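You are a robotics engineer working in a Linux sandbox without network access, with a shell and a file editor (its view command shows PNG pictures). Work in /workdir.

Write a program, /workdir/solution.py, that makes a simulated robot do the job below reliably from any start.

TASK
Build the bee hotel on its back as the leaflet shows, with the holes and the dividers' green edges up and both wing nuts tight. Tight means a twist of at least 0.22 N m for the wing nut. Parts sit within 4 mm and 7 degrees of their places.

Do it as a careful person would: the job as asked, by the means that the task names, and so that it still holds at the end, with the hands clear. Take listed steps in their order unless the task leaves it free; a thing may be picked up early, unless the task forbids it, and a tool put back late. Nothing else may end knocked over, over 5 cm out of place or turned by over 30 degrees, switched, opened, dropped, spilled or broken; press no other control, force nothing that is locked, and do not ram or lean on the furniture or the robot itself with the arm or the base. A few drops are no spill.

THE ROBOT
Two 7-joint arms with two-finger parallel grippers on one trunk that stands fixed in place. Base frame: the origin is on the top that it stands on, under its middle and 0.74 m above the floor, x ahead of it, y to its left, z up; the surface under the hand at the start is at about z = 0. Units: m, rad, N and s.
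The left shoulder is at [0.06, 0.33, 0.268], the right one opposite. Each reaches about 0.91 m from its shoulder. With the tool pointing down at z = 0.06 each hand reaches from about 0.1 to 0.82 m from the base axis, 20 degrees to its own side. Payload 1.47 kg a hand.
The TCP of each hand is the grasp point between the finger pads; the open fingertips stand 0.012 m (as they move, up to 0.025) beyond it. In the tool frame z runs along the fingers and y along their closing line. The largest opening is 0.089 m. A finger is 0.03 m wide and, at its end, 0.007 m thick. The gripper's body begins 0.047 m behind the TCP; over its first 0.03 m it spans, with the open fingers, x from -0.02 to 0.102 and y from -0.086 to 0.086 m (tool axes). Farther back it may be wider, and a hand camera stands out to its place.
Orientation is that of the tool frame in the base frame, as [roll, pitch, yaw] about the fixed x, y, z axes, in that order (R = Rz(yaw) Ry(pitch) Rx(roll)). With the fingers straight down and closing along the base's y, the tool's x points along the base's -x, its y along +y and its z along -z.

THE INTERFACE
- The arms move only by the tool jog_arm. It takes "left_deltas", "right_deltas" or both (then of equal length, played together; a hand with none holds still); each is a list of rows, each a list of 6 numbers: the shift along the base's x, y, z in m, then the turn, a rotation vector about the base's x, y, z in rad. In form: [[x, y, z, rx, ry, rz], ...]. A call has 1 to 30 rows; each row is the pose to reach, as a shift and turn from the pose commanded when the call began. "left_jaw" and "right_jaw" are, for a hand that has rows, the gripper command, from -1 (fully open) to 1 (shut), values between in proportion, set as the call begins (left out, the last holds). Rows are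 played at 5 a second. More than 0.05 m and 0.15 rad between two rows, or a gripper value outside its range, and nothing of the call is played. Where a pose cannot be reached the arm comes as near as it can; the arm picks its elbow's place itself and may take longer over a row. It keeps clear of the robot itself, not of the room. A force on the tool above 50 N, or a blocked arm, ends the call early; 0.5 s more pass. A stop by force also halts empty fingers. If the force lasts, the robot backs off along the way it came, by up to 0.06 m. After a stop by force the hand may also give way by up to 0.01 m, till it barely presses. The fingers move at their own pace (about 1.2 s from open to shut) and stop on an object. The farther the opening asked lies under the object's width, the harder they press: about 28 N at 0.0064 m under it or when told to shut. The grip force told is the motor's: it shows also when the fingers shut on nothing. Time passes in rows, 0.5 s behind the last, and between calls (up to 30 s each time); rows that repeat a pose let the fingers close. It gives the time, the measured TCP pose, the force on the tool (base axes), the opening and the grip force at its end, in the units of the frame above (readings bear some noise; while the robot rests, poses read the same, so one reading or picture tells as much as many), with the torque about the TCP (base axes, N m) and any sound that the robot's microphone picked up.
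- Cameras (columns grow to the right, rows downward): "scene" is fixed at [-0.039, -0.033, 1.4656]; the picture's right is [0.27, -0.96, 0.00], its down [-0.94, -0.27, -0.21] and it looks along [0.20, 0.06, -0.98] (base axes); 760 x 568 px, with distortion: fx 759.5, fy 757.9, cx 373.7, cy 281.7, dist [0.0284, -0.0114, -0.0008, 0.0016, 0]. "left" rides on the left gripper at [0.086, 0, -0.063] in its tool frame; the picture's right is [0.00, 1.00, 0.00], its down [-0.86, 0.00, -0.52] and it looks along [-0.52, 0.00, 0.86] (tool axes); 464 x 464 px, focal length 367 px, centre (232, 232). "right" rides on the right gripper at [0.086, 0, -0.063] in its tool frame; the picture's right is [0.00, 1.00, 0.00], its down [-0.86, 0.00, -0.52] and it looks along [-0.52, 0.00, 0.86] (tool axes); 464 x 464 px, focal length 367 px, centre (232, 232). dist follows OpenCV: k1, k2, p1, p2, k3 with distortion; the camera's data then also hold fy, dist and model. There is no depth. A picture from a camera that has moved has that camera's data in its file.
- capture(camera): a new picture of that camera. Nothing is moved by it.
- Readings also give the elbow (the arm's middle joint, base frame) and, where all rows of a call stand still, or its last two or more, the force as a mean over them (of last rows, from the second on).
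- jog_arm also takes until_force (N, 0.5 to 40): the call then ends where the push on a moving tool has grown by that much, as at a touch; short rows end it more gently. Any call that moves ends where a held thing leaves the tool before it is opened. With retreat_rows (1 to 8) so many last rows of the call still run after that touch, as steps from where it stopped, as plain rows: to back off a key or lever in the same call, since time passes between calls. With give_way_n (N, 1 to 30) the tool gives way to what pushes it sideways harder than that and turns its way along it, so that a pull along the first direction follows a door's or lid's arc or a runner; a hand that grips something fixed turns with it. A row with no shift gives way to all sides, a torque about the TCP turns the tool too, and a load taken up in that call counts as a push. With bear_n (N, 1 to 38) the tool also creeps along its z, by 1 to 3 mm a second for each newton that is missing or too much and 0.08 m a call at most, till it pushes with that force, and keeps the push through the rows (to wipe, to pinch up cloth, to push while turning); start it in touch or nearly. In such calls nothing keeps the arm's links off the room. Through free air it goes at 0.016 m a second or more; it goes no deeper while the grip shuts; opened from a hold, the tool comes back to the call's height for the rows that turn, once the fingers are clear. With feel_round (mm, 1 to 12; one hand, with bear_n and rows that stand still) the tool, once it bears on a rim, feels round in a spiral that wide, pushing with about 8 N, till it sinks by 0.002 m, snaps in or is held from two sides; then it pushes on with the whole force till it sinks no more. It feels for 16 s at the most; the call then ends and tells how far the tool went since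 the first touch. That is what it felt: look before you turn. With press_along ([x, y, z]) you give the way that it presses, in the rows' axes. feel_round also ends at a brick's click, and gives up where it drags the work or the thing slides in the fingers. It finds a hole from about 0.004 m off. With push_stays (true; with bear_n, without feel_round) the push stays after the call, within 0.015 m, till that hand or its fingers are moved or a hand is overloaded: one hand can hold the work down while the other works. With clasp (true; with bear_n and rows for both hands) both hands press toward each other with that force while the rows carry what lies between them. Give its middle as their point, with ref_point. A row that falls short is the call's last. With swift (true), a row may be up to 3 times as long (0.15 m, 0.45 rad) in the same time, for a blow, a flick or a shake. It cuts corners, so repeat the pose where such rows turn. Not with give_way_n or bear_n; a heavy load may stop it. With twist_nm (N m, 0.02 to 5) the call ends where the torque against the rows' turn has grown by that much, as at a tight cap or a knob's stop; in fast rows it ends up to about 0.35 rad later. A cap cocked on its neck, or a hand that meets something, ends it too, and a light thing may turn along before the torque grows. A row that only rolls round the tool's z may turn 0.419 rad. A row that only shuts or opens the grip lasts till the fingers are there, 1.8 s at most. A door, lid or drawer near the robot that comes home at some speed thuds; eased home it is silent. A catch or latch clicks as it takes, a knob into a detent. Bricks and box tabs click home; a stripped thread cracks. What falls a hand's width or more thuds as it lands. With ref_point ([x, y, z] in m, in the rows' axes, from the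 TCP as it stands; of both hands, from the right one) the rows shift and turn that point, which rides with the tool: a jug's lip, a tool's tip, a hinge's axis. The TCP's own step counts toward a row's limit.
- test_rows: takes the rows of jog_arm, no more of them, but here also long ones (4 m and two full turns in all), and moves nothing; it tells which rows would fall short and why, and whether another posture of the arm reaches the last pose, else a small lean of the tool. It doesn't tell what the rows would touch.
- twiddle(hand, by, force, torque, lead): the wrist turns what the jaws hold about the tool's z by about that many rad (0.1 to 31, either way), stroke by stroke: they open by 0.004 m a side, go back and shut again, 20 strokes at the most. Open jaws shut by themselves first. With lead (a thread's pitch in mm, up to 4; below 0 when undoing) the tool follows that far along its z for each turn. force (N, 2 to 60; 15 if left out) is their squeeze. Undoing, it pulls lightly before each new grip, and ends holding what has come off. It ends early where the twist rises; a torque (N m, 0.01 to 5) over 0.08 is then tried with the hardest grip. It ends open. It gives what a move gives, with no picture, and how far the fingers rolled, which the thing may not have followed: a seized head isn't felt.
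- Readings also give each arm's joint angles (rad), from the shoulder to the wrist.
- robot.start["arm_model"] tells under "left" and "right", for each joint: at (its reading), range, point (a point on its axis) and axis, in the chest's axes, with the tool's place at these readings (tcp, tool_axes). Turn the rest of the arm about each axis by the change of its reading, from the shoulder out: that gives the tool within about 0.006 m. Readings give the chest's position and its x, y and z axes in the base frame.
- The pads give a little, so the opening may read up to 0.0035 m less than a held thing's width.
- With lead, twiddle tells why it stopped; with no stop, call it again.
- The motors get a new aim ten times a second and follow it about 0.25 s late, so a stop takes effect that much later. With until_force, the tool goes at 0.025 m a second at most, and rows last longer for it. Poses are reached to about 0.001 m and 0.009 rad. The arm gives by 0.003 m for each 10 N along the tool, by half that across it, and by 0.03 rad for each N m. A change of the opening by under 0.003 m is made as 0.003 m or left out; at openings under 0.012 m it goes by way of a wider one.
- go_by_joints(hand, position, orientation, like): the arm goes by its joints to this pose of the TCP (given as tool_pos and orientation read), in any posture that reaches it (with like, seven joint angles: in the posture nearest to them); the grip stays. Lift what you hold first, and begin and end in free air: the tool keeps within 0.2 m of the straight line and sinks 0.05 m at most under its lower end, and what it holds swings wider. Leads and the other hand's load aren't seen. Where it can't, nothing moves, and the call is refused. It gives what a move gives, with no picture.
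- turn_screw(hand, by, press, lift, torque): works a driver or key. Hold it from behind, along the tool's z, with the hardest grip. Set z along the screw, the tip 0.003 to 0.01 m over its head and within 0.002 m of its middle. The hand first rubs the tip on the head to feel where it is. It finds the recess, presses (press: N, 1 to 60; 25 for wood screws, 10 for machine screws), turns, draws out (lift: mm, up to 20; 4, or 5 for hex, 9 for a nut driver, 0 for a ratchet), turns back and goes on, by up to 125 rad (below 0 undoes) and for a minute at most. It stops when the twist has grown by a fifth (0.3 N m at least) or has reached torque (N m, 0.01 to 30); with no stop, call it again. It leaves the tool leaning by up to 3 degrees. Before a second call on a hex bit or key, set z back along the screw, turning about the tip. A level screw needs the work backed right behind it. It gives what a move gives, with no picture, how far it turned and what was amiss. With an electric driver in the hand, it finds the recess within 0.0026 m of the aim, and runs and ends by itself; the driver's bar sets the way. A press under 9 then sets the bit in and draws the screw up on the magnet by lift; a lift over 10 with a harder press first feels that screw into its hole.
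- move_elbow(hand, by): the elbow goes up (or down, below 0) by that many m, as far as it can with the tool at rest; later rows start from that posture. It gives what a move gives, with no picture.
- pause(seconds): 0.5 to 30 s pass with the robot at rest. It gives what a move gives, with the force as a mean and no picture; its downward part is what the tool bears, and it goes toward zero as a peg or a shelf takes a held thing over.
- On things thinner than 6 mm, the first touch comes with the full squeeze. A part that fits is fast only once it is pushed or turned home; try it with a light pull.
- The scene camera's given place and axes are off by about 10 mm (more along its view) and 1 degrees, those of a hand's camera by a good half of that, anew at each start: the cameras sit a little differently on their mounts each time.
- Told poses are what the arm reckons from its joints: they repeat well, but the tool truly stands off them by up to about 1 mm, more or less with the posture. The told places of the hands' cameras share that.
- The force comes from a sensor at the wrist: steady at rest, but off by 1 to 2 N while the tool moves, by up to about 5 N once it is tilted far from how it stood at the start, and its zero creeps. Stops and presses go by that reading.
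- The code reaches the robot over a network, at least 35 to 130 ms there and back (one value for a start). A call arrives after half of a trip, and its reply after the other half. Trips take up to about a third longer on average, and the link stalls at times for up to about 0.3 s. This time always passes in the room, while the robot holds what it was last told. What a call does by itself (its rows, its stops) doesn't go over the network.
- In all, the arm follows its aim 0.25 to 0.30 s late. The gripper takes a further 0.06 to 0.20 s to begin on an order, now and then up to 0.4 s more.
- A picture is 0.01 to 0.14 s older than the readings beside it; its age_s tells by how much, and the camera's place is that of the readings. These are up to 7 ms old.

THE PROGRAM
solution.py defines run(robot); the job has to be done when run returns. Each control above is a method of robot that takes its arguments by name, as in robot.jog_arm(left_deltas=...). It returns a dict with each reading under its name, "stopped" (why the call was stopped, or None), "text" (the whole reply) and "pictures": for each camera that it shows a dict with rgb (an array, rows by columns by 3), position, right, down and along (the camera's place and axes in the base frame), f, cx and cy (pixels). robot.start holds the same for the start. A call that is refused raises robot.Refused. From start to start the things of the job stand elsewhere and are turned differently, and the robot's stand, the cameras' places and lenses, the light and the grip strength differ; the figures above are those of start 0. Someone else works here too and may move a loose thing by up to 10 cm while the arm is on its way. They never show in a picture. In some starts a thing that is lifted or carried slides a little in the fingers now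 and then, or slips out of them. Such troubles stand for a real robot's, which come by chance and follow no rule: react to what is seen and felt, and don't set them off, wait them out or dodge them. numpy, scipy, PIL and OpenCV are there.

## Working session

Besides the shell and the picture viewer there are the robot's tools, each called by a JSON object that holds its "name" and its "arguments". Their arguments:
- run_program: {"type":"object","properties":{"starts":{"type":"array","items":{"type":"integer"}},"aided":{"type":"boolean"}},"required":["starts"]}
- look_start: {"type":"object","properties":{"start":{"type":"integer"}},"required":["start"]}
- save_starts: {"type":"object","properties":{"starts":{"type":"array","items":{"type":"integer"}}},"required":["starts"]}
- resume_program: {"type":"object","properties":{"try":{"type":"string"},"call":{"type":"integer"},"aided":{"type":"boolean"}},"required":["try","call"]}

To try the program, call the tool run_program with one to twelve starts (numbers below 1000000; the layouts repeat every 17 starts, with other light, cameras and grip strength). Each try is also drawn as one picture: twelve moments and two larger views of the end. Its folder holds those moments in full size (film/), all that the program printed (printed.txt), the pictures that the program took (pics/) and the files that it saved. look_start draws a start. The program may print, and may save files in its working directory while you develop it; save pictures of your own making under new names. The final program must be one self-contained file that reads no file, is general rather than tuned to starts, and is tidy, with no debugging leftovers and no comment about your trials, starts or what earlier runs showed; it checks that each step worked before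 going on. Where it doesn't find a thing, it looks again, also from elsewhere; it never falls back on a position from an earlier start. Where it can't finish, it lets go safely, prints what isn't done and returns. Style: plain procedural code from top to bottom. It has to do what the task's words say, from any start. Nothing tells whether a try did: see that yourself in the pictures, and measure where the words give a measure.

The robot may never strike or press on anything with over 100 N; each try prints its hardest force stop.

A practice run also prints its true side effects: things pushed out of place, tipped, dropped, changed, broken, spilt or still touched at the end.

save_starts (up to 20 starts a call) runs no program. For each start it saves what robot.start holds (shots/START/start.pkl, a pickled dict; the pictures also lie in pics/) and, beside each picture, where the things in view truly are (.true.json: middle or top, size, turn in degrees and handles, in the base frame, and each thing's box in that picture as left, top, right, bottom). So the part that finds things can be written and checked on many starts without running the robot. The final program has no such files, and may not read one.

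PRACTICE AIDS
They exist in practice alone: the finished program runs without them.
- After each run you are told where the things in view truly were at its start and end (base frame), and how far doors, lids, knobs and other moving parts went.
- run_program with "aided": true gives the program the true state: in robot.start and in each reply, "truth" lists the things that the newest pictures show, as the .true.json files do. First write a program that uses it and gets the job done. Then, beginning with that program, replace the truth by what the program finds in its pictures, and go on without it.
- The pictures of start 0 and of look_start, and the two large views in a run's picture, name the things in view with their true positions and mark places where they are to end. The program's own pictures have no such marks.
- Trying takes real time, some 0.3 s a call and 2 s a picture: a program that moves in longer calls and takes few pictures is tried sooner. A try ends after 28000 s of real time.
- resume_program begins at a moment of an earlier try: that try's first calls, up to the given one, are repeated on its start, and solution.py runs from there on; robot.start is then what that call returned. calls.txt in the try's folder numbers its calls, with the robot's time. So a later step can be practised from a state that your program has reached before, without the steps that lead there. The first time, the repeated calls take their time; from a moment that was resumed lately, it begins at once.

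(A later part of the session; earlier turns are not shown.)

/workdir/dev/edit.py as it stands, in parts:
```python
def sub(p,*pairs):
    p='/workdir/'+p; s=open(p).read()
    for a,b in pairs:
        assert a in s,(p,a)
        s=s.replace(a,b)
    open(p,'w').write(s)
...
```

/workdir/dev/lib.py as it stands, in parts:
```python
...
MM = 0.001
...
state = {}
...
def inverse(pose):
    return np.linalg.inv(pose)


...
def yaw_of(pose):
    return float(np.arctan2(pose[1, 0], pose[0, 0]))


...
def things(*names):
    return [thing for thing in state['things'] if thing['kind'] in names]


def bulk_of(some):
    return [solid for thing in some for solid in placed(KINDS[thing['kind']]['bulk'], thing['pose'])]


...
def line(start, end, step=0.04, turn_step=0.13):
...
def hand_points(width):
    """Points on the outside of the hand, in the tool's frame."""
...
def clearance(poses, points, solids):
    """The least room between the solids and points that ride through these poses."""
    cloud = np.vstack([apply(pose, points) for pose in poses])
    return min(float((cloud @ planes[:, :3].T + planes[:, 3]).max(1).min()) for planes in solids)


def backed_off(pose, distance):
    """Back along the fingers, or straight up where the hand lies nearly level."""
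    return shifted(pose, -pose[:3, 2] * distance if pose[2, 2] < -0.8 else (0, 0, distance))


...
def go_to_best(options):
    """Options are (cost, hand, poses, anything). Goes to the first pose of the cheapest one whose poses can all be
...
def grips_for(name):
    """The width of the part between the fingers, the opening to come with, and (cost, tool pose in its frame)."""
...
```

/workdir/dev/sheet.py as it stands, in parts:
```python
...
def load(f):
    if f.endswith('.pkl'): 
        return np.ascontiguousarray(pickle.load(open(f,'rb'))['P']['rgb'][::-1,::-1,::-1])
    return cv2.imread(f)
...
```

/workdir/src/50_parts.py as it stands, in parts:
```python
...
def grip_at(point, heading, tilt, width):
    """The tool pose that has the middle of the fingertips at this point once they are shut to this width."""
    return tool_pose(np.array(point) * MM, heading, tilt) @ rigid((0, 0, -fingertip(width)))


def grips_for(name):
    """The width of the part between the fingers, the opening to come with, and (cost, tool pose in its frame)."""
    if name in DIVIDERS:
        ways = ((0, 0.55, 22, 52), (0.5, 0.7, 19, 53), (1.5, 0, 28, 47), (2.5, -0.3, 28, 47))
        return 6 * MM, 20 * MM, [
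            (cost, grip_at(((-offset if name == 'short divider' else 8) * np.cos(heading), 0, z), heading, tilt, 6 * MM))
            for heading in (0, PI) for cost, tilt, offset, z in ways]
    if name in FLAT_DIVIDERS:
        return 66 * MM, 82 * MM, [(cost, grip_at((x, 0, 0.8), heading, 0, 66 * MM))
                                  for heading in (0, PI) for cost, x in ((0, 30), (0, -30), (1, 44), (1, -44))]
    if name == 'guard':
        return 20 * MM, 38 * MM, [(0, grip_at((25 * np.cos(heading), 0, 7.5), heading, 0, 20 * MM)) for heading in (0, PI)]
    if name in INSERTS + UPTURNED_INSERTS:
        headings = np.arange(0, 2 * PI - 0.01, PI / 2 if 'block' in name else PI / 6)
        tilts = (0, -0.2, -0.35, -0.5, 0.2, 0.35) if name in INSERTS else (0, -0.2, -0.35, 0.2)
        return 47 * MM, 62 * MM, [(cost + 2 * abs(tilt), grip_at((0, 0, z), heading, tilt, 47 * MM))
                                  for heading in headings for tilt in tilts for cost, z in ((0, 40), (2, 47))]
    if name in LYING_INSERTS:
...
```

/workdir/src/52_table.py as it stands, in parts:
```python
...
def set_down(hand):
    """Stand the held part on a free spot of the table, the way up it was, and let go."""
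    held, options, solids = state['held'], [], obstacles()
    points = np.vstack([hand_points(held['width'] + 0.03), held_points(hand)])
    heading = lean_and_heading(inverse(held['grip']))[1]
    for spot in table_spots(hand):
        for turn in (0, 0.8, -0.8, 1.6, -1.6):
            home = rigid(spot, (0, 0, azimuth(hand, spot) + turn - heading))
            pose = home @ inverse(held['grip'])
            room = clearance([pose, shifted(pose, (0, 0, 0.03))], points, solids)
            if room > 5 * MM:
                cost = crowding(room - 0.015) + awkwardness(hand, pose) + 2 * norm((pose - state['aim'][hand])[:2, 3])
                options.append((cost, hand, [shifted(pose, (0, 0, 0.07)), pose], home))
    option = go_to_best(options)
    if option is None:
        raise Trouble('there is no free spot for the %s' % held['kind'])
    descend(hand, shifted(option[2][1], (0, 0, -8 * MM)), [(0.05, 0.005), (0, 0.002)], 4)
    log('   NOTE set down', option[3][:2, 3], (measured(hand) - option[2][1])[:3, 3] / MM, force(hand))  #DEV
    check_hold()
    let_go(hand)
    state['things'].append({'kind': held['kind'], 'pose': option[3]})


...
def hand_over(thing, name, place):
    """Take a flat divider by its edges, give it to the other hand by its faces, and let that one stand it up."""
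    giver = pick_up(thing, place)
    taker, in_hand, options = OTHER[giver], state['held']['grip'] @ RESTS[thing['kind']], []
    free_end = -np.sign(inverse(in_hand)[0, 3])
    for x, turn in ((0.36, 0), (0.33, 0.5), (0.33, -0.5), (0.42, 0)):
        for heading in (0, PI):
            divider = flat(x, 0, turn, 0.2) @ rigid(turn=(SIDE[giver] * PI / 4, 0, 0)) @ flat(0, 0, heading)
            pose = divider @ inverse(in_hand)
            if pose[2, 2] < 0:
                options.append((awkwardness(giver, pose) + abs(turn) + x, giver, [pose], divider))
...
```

{"name": "run_program", "arguments": {"starts": [0,2,7,9,13,16], "aided": true}}

```text
start 0: the program ran to its end; ended at 411 s after 249 calls; force stops 0; side effects: none; picture: runs/040_start0/film.png
truly, at the start (base frame, m): hotel case middle [0.408, 0.051, 0.053], turned -87.0 degrees; long divider middle [0.318, 0.35, 0.039], turned -90.0 degrees; short divider middle [0.242, 0.35, 0.039], turned -90.0 degrees; short divider middle [0.28, 0.35, 0.039], turned -90.0 degrees; drilled block middle [0.203, 0.121, 0.033], turned 138.0 degrees; drilled block middle [0.512, -0.115, 0.033], turned -31.0 degrees; drilled log middle [0.254, -0.283, 0.033], turned -4.0 degrees; drilled log middle [0.364, -0.208, 0.033], turned -82.0 degrees; cane bundle middle [0.272, -0.195, 0.033], turned 85.0 degrees; cane bundle middle [0.147, -0.131, 0.033], turned -136.0 degrees; mesh guard middle [0.45, 0.432, 0.01], turned 97.0 degrees; wing nut middle [0.217, -0.047, 0.008], turned -136.0 degrees; wing nut middle [0.312, -0.359, 0.008], turned 93.0 degrees
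truly, at the end (base frame, m): hotel case middle [0.408, 0.051, 0.053], turned -87.0 degrees; long divider middle [0.377, 0.05, 0.041], turned -87.0 degrees; short divider middle [0.379, 0.022, 0.041], turned 3.0 degrees; short divider middle [0.376, 0.078, 0.041], turned -177.0 degrees; drilled block middle [0.203, 0.121, 0.033], turned 138.0 degrees; drilled block middle [0.512, -0.115, 0.033], turned -31.0 degrees; drilled log middle [0.254, -0.283, 0.033], turned -4.0 degrees; drilled log middle [0.364, -0.208, 0.033], turned -82.0 degrees; cane bundle middle [0.272, -0.195, 0.033], turned 85.0 degrees; cane bundle middle [0.147, -0.131, 0.033], turned -136.0 degrees; mesh guard middle [0.45, 0.432, 0.01], turned 97.0 degrees; wing nut middle [0.217, -0.047, 0.008], turned -136.0 degrees; wing nut middle [0.312, -0.359, 0.008], turned 93.0 degrees

start 2: the program ran to its end; ended at 279 s after 174 calls; force stops 0; side effects: none; picture: runs/040_start2/film.png
truly, at the start (base frame, m): hotel case middle [0.361, -0.081, 0.053], turned -92.0 degrees; long divider middle [0.318, 0.15, 0.039], turned -90.0 degrees; short divider middle [0.242, 0.15, 0.039], turned -90.0 degrees; short divider middle [0.28, 0.15, 0.039], turned -90.0 degrees; drilled block middle [0.389, -0.519, 0.033], turned -117.0 degrees; drilled block middle [0.14, -0.427, 0.033], turned -59.0 degrees; drilled log middle [0.157, -0.05, 0.033], turned 64.0 degrees; drilled log middle [0.408, -0.37, 0.033], turned -149.0 degrees; cane bundle middle [0.2, -0.212, 0.033], turned 39.0 degrees; cane bundle middle [0.386, -0.263, 0.033], turned -154.0 degrees; mesh guard middle [0.434, 0.265, 0.01], turned -87.0 degrees; wing nut middle [0.268, -0.251, 0.008], turned -88.0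 degrees; wing nut middle [0.268, -0.346, 0.008], turned -96.0 degrees; leaflet middle [0.646, -0.059, 0.133], turned -89.0 degrees
truly, at the end (base frame, m): hotel case middle [0.361, -0.081, 0.053], turned -92.0 degrees; long divider middle [0.305, 0.435, 0.003], turned -7.0 degrees; short divider middle [0.242, 0.15, 0.039], turned -90.0 degrees; short divider middle [0.313, 0.444, 0.009], turned 37.0 degrees; drilled block middle [0.389, -0.519, 0.033], turned -117.0 degrees; drilled log middle [0.157, -0.05, 0.033], turned 64.0 degrees; drilled log middle [0.408, -0.37, 0.033], turned -149.0 degrees; cane bundle middle [0.2, -0.212, 0.033], turned 39.0 degrees; cane bundle middle [0.386, -0.263, 0.033], turned -154.0 degrees; mesh guard middle [0.434, 0.265, 0.01], turned -87.0 degrees; wing nut middle [0.268, -0.251, 0.008], turned -88.0 degrees; leaflet middle [0.646, -0.059, 0.133], turned -89.0 degrees
Not finished: no long divider is to be seen. Still to be fitted: long divider, short divider, short divider.

start 7: the program ran to its end; ended at 343 s after 203 calls; force stops 0; side effects: none; picture: runs/040_start7/film.png
truly, at the start (base frame, m): hotel case middle [0.241, 0.043, 0.053], turned 115.0 degrees; long divider middle [0.318, 0.3, 0.039], turned -90.0 degrees; short divider middle [0.242, 0.3, 0.039], turned -90.0 degrees; short divider middle [0.28, 0.3, 0.039], turned -90.0 degrees; drilled block middle [0.321, -0.368, 0.033], turned -144.0 degrees; drilled block middle [0.411, -0.213, 0.033], turned 118.0 degrees; drilled log middle [0.585, -0.311, 0.033], turned 98.0 degrees; cane bundle middle [0.427, -0.139, 0.033], turned 0.0 degrees; cane bundle middle [0.498, 0.082, 0.033], turned 102.0 degrees; mesh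 guard middle [0.441, 0.354, 0.01], turned -88.0 degrees; wing nut middle [0.467, -0.044, 0.008], turned 151.0 degrees; wing nut middle [0.279, -0.277, 0.008], turned 167.0 degrees; leaflet middle [0.655, 0.01, 0.133], turned -93.0 degrees
truly, at the end (base frame, m): hotel case middle [0.241, 0.043, 0.053], turned 115.0 degrees; long divider middle [0.269, 0.057, 0.041], turned 115.0 degrees; short divider middle [0.451, 0.177, 0.003], turned 53.0 degrees; short divider middle [0.28, 0.032, 0.041], turned -155.0 degrees; drilled block middle [0.321, -0.368, 0.033], turned -144.0 degrees; drilled block middle [0.411, -0.213, 0.033], turned 118.0 degrees; drilled log middle [0.168, -0.27, 0.033], turned -2.0 degrees; drilled log middle [0.585, -0.311, 0.033], turned 98.0 degrees; cane bundle middle [0.427, -0.139, 0.033], turned 0.0 degrees; cane bundle middle [0.498, 0.082, 0.033], turned 102.0 degrees; mesh guard middle [0.441, 0.354, 0.01], turned -88.0 degrees; wing nut middle [0.467, -0.044, 0.008], turned 151.0 degrees; wing nut middle [0.279, -0.277, 0.008], turned 167.0 degrees; leaflet middle [0.655, 0.01, 0.133], turned -93.0 degrees
Not finished: the flat short divider cannot be reached. Still to be fitted: short divider.

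start 9: the program ran to its end; ended at 272 s after 174 calls; force stops 0; side effects: none; picture: runs/040_start9/film.png
truly, at the start (base frame, m): hotel case middle [0.421, 0.014, 0.053], turned -93.0 degrees; long divider middle [0.318, 0.25, 0.039], turned -90.0 degrees; short divider middle [0.242, 0.25, 0.039], turned -90.0 degrees; short divider middle [0.28, 0.25, 0.039], turned -90.0 degrees; drilled block middle [0.319, -0.267, 0.033], turned -126.0 degrees; drilled block middle [0.223, 0.084, 0.033], turned 139.0 degrees; drilled log middle [0.098, -0.052, 0.033], turned 161.0 degrees; drilled log middle [0.274, -0.378, 0.033], turned 72.0 degrees; cane bundle middle [0.186, -0.048, 0.033], turned -102.0 degrees; cane bundle middle [0.555, -0.381, 0.033], turned 120.0 degrees; mesh guard middle [0.547, 0.3, 0.01], turned -135.0 degrees; wing nut middle [0.351, -0.178, 0.008], turned 179.0 degrees; wing nut middle [0.462, -0.154, 0.008], turned -176.0 degrees; leaflet middle [0.657, -0.116, 0.133], turned -94.0 degrees
truly, at the end (base frame, m): hotel case middle [0.421, 0.014, 0.053], turned -93.0 degrees; long divider middle [0.5, 0.436, 0.003], turned 41.0 degrees; short divider middle [0.504, 0.461, 0.009], turned -93.0 degrees; short divider middle [0.28, 0.25, 0.039], turned -90.0 degrees; drilled block middle [0.319, -0.267, 0.033], turned -126.0 degrees; drilled block middle [0.223, 0.084, 0.033], turned 139.0 degrees; drilled log middle [0.098, -0.052, 0.033], turned 161.0 degrees; cane bundle middle [0.186, -0.048, 0.033], turned -102.0 degrees; mesh guard middle [0.547, 0.3, 0.01], turned -135.0 degrees; wing nut middle [0.351, -0.178, 0.008], turned 179.0 degrees; wing nut middle [0.462, -0.154, 0.008], turned -176.0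 degrees; leaflet middle [0.657, -0.116, 0.133], turned -94.0 degrees
Not finished: no long divider is to be seen. Still to be fitted: long divider, short divider, short divider.

start 13: the program ran to its end; ended at 235 s after 153 calls; force stops 0; side effects: none; picture: runs/040_start13/film.png
truly, at the start (base frame, m): hotel case middle [0.351, 0.059, 0.053], turned -89.0 degrees; long divider middle [0.318, 0.3, 0.039], turned -90.0 degrees; short divider middle [0.242, 0.3, 0.039], turned -90.0 degrees; short divider middle [0.28, 0.3, 0.039], turned -90.0 degrees; drilled block middle [0.407, -0.156, 0.033], turned -99.0 degrees; drilled block middle [0.49, -0.137, 0.033], turned 160.0 degrees; drilled log middle [0.346, -0.31, 0.033], turned 121.0 degrees; drilled log middle [0.12, -0.162, 0.033], turned -58.0 degrees; cane bundle middle [0.264, -0.38, 0.033], turned -38.0 degrees; cane bundle middle [0.326, -0.133, 0.033], turned 174.0 degrees; mesh guard middle [0.571, 0.414, 0.01], turned 33.0 degrees; wing nut middle [0.43, -0.264, 0.008], turned 44.0 degrees; wing nut middle [0.16, -0.023, 0.008], turned 41.0 degrees; leaflet middle [0.654, 0.0, 0.133], turned -85.0 degrees
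truly, at the end (base frame, m): hotel case middle [0.351, 0.059, 0.053], turned -89.0 degrees; long divider middle [0.448, 0.454, 0.006], turned -108.0 degrees; short divider middle [0.329, 0.452, 0.003], turned -100.0 degrees; short divider middle [0.28, 0.3, 0.039], turned -90.0 degrees; drilled block middle [0.407, -0.156, 0.033], turned -99.0 degrees; drilled block middle [0.49, -0.137, 0.033], turned 160.0 degrees; drilled log middle [0.346, -0.31, 0.033], turned 121.0 degrees; drilled log middle [0.12, -0.162, 0.033], turned -58.0 degrees; cane bundle middle [0.264, -0.38, 0.033], turned -38.0 degrees; cane bundle middle [0.326, -0.133, 0.033], turned 174.0 degrees; mesh guard middle [0.571, 0.414, 0.01], turned 33.0 degrees; wing nut middle [0.43, -0.264, 0.008], turned 44.0 degrees; wing nut middle [0.16, -0.023, 0.008], turned 41.0 degrees
Not finished: the flat long divider is not where it was. Still to be fitted: long divider, short divider, short divider.

start 16: the program ran to its end; ended at 430 s after 251 calls; force stops 0; side effects: none; picture: runs/040_start16/film.png
truly, at the start (base frame, m): hotel case middle [0.225, -0.045, 0.053], turned -58.0 degrees; long divider middle [0.318, 0.25, 0.039], turned -90.0 degrees; short divider middle [0.242, 0.25, 0.039], turned -90.0 degrees; short divider middle [0.28, 0.25, 0.039], turned -90.0 degrees; drilled block middle [0.439, -0.009, 0.033], turned -56.0 degrees; drilled block middle [0.171, -0.263, 0.033], turned 50.0 degrees; drilled log middle [0.472, -0.179, 0.033], turned 104.0 degrees; drilled log middle [0.488, -0.312, 0.033], turned 91.0 degrees; cane bundle middle [0.393, -0.388, 0.033], turned 171.0 degrees; cane bundle middle [0.388, -0.245, 0.033], turned 49.0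 degrees; mesh guard middle [0.563, 0.295, 0.01], turned 2.0 degrees; wing nut middle [0.461, -0.074, 0.008], turned -19.0 degrees; wing nut middle [0.288, -0.296, 0.008], turned 64.0 degrees; leaflet middle [0.656, -0.043, 0.133], turned -90.0 degrees
truly, at the end (base frame, m): hotel case middle [0.225, -0.045, 0.053], turned -58.0 degrees; long divider middle [0.199, -0.062, 0.041], turned -58.0 degrees; short divider middle [0.183, -0.038, 0.041], turned 32.0 degrees; short divider middle [0.213, -0.086, 0.041], turned -148.0 degrees; drilled block middle [0.439, -0.009, 0.033], turned -56.0 degrees; drilled block middle [0.171, -0.263, 0.033], turned 50.0 degrees; drilled log middle [0.472, -0.179, 0.033], turned 104.0 degrees; drilled log middle [0.488, -0.312, 0.033], turned 91.0 degrees; cane bundle middle [0.393, -0.388, 0.033], turned 171.0 degrees; cane bundle middle [0.388, -0.245, 0.033], turned 49.0 degrees; mesh guard middle [0.563, 0.295, 0.01], turned 2.0 degrees; wing nut middle [0.461, -0.074, 0.008], turned -19.0 degrees; wing nut middle [0.288, -0.296, 0.008], turned 64.0 degrees
```

```bash
cd /workdir/dev; python3 sum.py 040 | cut -c1-170; grep -H "laid\|pick flat\|hand over" ../runs/040*/log.txt | cut -c9-150
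```

```text
== 040_start0
    | 62 80s NOTE straighten right False [-1.325, -0.075, 2.253, 1.944, 0.063, 1.15, -1.948]
   flat long di | 119 193s NOTE not recognised, share there 0.6857
   flat long di | 143 242s NOTE set down [ 0.24 -0.14] [ 0.582 -0.2694 -0.176 ] [-0.1 0.3 0.4]
   flat short d | 197 320s NOTE not recognised, share there 0.7518
   flat short d | 202 326s near 0 0.4805 [ 0.4439 -0.1214] 0.0036 TRUE [-0. 1. 0.] yaw -179.9 tilt 90
   flat short d | 210 341s hand over 0.6296 [-2.2847 -0.1762 0. ] 0.0083 TRUE [-3.3 -0.8 0.5] yaw -0.3 tilt 45
   flat short d | 221 369s NOTE set down [ 0.48 -0.22] [ 0.3699 0.3666 -0.676 ] [-0.1 -0.3 0.2]
   failed tests 0 ; last: 246 404s checkpoint 3
== 040_start13
   flat long di | 105 171s NOTE not recognised, share there 0.4545
   flat long di | 105 171s TROUBLE the flat long divider is not where it was
   flat long di | 114 182s NOTE not recognised, share there 0.4655
   flat long di | 114 182s TROUBLE the flat long divider is not where it was
   flat long di | 123 193s NOTE not recognised, share there 0.4656
   flat long di | 123 193s TROUBLE the flat long divider is not where it was
   flat long di | 132 205s NOTE not recognised, share there 0.4521
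   flat long di | 132 205s TROUBLE the flat long divider is not where it was
   flat long di | 141 218s NOTE not recognised, share there 0.4906
   flat long di | 141 218s TROUBLE the flat long divider is not where it was
   flat long di | 150 230s NOTE not recognised, share there 0.4787
   flat long di | 150 230s TROUBLE the flat long divider is not where it was
   failed tests 0 ; last: 150 230s checkpoint 0
== 040_start16
   flat long di | 104 172s NOTE not recognised, share there 0.7711
   flat long di | 109 178s near 0 0.4174 [-0.8492 0.3991] 0.0001 TRUE [-0.1 -2.4 0. ] yaw -179.9 tilt 90
   flat long di | 127 215s NOTE set down [0.36 0.14] [-0.1525 0.0811 1.724 ] [-0.2 -0.3 1.3]
   long divider | 147 245s in hand 0.8661 [-0.8 -0.1 0. ] [ 0. 0. -0.3] width 0.0061 TRUE [-0.3 0.6 -3.4] yaw 0.7 tilt 1
   long divider | 149 247s in hand 0.7311 [0.5 0.1 0. ] [-0. 0. 0.1] width 0.0061 TRUE [ 0.3 0.2 -3.6] yaw 0.7 tilt 1
   long divider | 151 254s down: short by 3.4856 force [-0.2 0.2 0.7]
   long divider | 161 271s NOTE pressed -0.2586
   long divider | 165 282s NOTE pressed -0.0586
   flat short d | 195 326s NOTE not recognised, share there 0.7548
   flat short d | 200 332s near 0 0.441 [ 0.3443 -0.7568] 0.0004 TRUE [-0.9 1.2 0. ] yaw 179.8 tilt 90
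   flat short d | 208 347s hand over 0.6251 [-4.4983 2.9871 0. ] -0.0662 TRUE [-4.5 0.4 -0.2] yaw -0.3 tilt 45
   flat short d | 219 376s NOTE set down [0.36 0.08] [0.4832 0.396 0.224 ] [-0.1 0.1 0.7]
   failed tests 0 ; last: 247 421s checkpoint 3
== 040_start2
    | 66 114s NOTE straighten left False [-2.628, 0.846, 2.07, 1.918, -0.723, 1.681, 0.634]
   short divide | 174 279s TROUBLE no long divider is to be seen
   failed tests 0 ; last: 174 279s checkpoint 0
== 040_start7
   flat long di | 120 201s NOTE not recognised, share there 0.7127
   flat long di | 125 208s near 0 0.3975 [-0.0706 -0.0935] 0.0026 TRUE [-0. -0.1 0. ] yaw 0.1 tilt 90
   flat long di | 144 252s NOTE set down [ 0.3 -0.14] [ 0.0286 -0.6954 1.324 ] [-0.9 -0.4 0. ]
   short divide | 203 343s TROUBLE the flat short divider cannot be reached
   short divide | 203 343s TROUBLE the flat short divider cannot be reached
   short divide | 203 343s TROUBLE the flat short divider cannot be reached
   short divide | 203 343s TROUBLE the flat short divider cannot be reached
   short divide | 203 343s TROUBLE the flat short divider cannot be reached
   short divide | 203 343s TROUBLE the flat short divider cannot be reached
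   failed tests 0 ; last: 203 343s checkpoint 2
== 040_start9
    | 66 112s NOTE straighten left False [-2.656, 0.801, 2.066, 1.923, -0.691, 1.653, 0.609]
   short divide | 174 272s TROUBLE no long divider is to be seen
   failed tests 0 ; last: 174 272s checkpoint 0
040_start0/log.txt:80 135s laid long divider [ 0.5067 -0.2912  0.0794]
040_start0/log.txt:99 167s laid short divider [0.2125 0.4958 0.0794]
040_start0/log.txt:118 193s pick flat long divider right cost 0.1661 at [ 0.5083 -0.2881] lean 0.0
040_start0/log.txt:132 213s    hand over 0.7508 [ 1.4832 -0.0089  0.    ] 0.0015 TRUE [-0.5 -0.3 -0.3] yaw -0.1 tilt 45
040_start0/log.txt:196 320s pick flat short divider left cost 0.6614 at [0.2414 0.492 ] lean 0.0
040_start0/log.txt:210 341s    hand over 0.6296 [-2.2847 -0.1762  0.    ] 0.0083 TRUE [-3.3 -0.8  0.5] yaw -0.3 tilt 45
040_start13/log.txt:82 137s laid long divider [0.4487 0.456  0.0794]
040_start13/log.txt:99 163s laid short divider [0.3244 0.422  0.0794]
040_start13/log.txt:104 171s pick flat long divider left cost 1.1701 at [0.4482 0.4544] lean 0.0
040_start13/log.txt:113 182s pick flat long divider left cost 1.1206 at [0.4474 0.4544] lean 0.0
040_start13/log.txt:122 193s pick flat long divider left cost 1.2005 at [0.4478 0.454 ] lean 0.0
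040_start13/log.txt:131 205s pick flat long divider left cost 1.1218 at [0.4475 0.4545] lean 0.0
040_start13/log.txt:140 218s pick flat long divider left cost 1.1817 at [0.4477 0.4541] lean 0.0
040_start13/log.txt:149 230s pick flat long divider left cost 1.1545 at [0.4475 0.4542] lean 0.0
040_start16/log.txt:82 141s laid long divider [0.2082 0.4671 0.0782]
040_start16/log.txt:98 165s laid short divider [0.3904 0.4941 0.0794]
040_start16/log.txt:103 172s pick flat long divider left cost 0.9507 at [0.21   0.4592] lean 0.0
040_start16/log.txt:117 191s    hand over 0.7393 [0.4662 0.6037 0.    ] 0.0022 TRUE [-0.5  0.8  0.1] yaw -0.1 tilt 45
040_start16/log.txt:194 326s pick flat short divider left cost 0.265 at [0.4213 0.4928] lean 0.0
040_start16/log.txt:208 347s    hand over 0.6251 [-4.4983  2.9871  0.    ] -0.0662 TRUE [-4.5  0.4 -0.2] yaw -0.3 tilt 45
040_start2/log.txt:83 143s laid long divider [0.2999 0.4289 0.0794]
040_start2/log.txt:99 168s laid short divider [0.3006 0.4149 0.0794]
040_start7/log.txt:78 138s laid long divider [ 0.4777 -0.4889  0.0794]
040_start7/log.txt:97 172s laid short divider [0.4353 0.1538 0.0794]
040_start7/log.txt:119 201s pick flat long divider right cost 0.0167 at [ 0.483  -0.4939] lean 0.0
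040_start7/log.txt:133 224s    hand over 0.7402 [ 0.8882 -0.3348  0.    ] 0.0007 TRUE [-0.9 -0.1 -0.6] yaw -0.0 tilt 45
040_start9/log.txt:83 141s laid long divider [0.4959 0.4358 0.0794]
040_start9/log.txt:99 163s laid short divider [0.5148 0.4312 0.0794]
```

```bash
cd /workdir; tail -32 runs/040_start7/log.txt | cut -c1-150 | grep -v "TROUBLE\|checkp"; cd dev; cat > t15.py <<'EOF'
from tools import *
state.update(pickle.load(open('../runs/040_start7/state203.pk','rb'))); state['offline']=True
for t in state['things']: print(t['kind'],t['pose'][:3,3].round(3),round(yaw_of(t['pose']),2))
t=things('flat short divider')[0]
for c,g in grips_for(t['kind'])[2]:
    p=t['pose']@g
    print([ (o['kind'],round(clearance(line(backed_off(p,0.085),p,0.012),hand_points(0.082),bulk_of([o]))*1000)) for o in state['things'] if o is not t and clearance(line(backed_off(p,0.085),p,0.012),hand_points(0.082),bulk_of([o]))<0.01])
EOF
python3 t15.py
```

```text
187 320s    aimed [ 0.043   0.0815 -0.3074] 0.536
188 320s    in hand 1.0 [-0. -0.  0.] [ 0.  -0.   0.1] width 0.0059 TRUE [0.  0.  0.1] yaw 0.1 tilt 0
188 320s    case 0.914 [-0.0031  0.086 ] 0.0377 TRUE [ 0.2 -0.8  0.5] yaw -0.5 tilt 0
189 321s    aimed [-0.68   -0.3536 -0.411 ] 0.543
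190 328s    down: short by -0.611 force [-0.2 -0.6  2.3]
194 332s    case 0.8302 [-0.0327 -0.2303] -0.0736 TRUE [-0.  -0.9  0.5] yaw -0.4 tilt 0
194 332s    sits short divider 1.0 [ 0.3323 -0.2974] -0.1895 TRUE [-0.6 -0.1  0. ] yaw -0.3 tilt 0
197 336s      seen flat short divider 0.8063 0.2789 [-0.0911 -0.4086] -1.6069
197 336s      seen flat short divider 0.7999 0.2743 [-0.0917 -0.5215] -1.5675
197 336s      seen flat short divider 0.7581 0.2789 [-0.0912 -0.1283] -1.5842
197 336s      seen flat short divider 0.7329 0.2871 [-0.0914 -0.4841] -1.5718
197 336s      seen flat short divider 0.7325 0.2877 [-0.0913 -0.4417] -1.5744
197 336s      seen flat short divider 0.7304 0.2881 [-0.0911 -0.1851] -1.5502
197 336s      seen flat short divider 0.7264 0.3056 [-0.0912 -0.1686] -1.5911
197 336s      seen flat short divider 0.6669 0.4487 [ 0.1121 -0.679 ] -3.1279
197 336s      seen flat short divider 0.6473 0.2573 [-0.091  -0.1048] -1.5982
197 336s      seen flat short divider 0.6357 0.4379 [ 0.165  -0.6789] 3.1413
197 336s      seen flat short divider 0.6153 0.2042 [ 0.0802 -0.3085] 2.5207
203 343s      seen flat short divider 0.8644 0.9813 [0.451  0.1775] 0.9274
case [0.269 0.057 0.   ] 2.01
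leaflet [0.555 0.012 0.   ] -1.62
guard [0.441 0.354 0.   ] 1.61
block [ 0.32  -0.368  0.   ] 0.63
log [ 0.168 -0.27   0.   ] -0.04
block [ 0.411 -0.212  0.   ] 0.5
log [ 0.585 -0.311  0.   ] 0.66
cane bundle [ 0.427 -0.139  0.   ] -0.0
cane bundle [0.498 0.082 0.   ] 0.72
lying nut [ 0.279 -0.277  0.   ] 2.91
lying nut [ 0.466 -0.044  0.   ] 2.63
flat short divider [0.451 0.177 0.   ] 0.93
[('guard', -4)]
[('cane bundle', -6)]
[('guard', -4)]
[('cane bundle', -6)]
[('guard', -4)]
[('cane bundle', -6)]
[('guard', -4)]
[('case', 9), ('cane bundle', -6)]
```

```bash
cd /workdir/dev; cat > e.py <<'EOF'
from edit import *
sub('src/50_parts.py',("""        return 66 * MM, 82 * MM, [(cost, grip_at((x, 0, 0.8), heading, 0, 66 * MM))
                                  for heading in (0, PI) for cost, x in ((0, 30), (0, -30), (1, 44), (1, -44))]""",
"""        ways = ((0, 30), (1, 44), (4, 6), (4, 18))
        return 66 * MM, 82 * MM, [(cost, grip_at((s * x, 0, 0.8), heading, 0, 66 * MM))
                                  for heading in (0, PI) for s in (1, -1) for cost, x in ways]"""))
sub('src/52_table.py',('''and let that one stand it up."""''','''and let that one stand it up.
    One that could only be taken by its middle is laid down where there is more room."""'''),
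("""    option = go_to_best(options)
    if option is None:
        return set_down(giver)""","""    option = go_to_best(options) if abs(inverse(in_hand)[0, 3]) > 25 * MM else None
    if option is None:
        return set_down(giver)"""))
EOF
python3 e.py; cd ..; python3 dev/build.py
```

```text
(no output)
```

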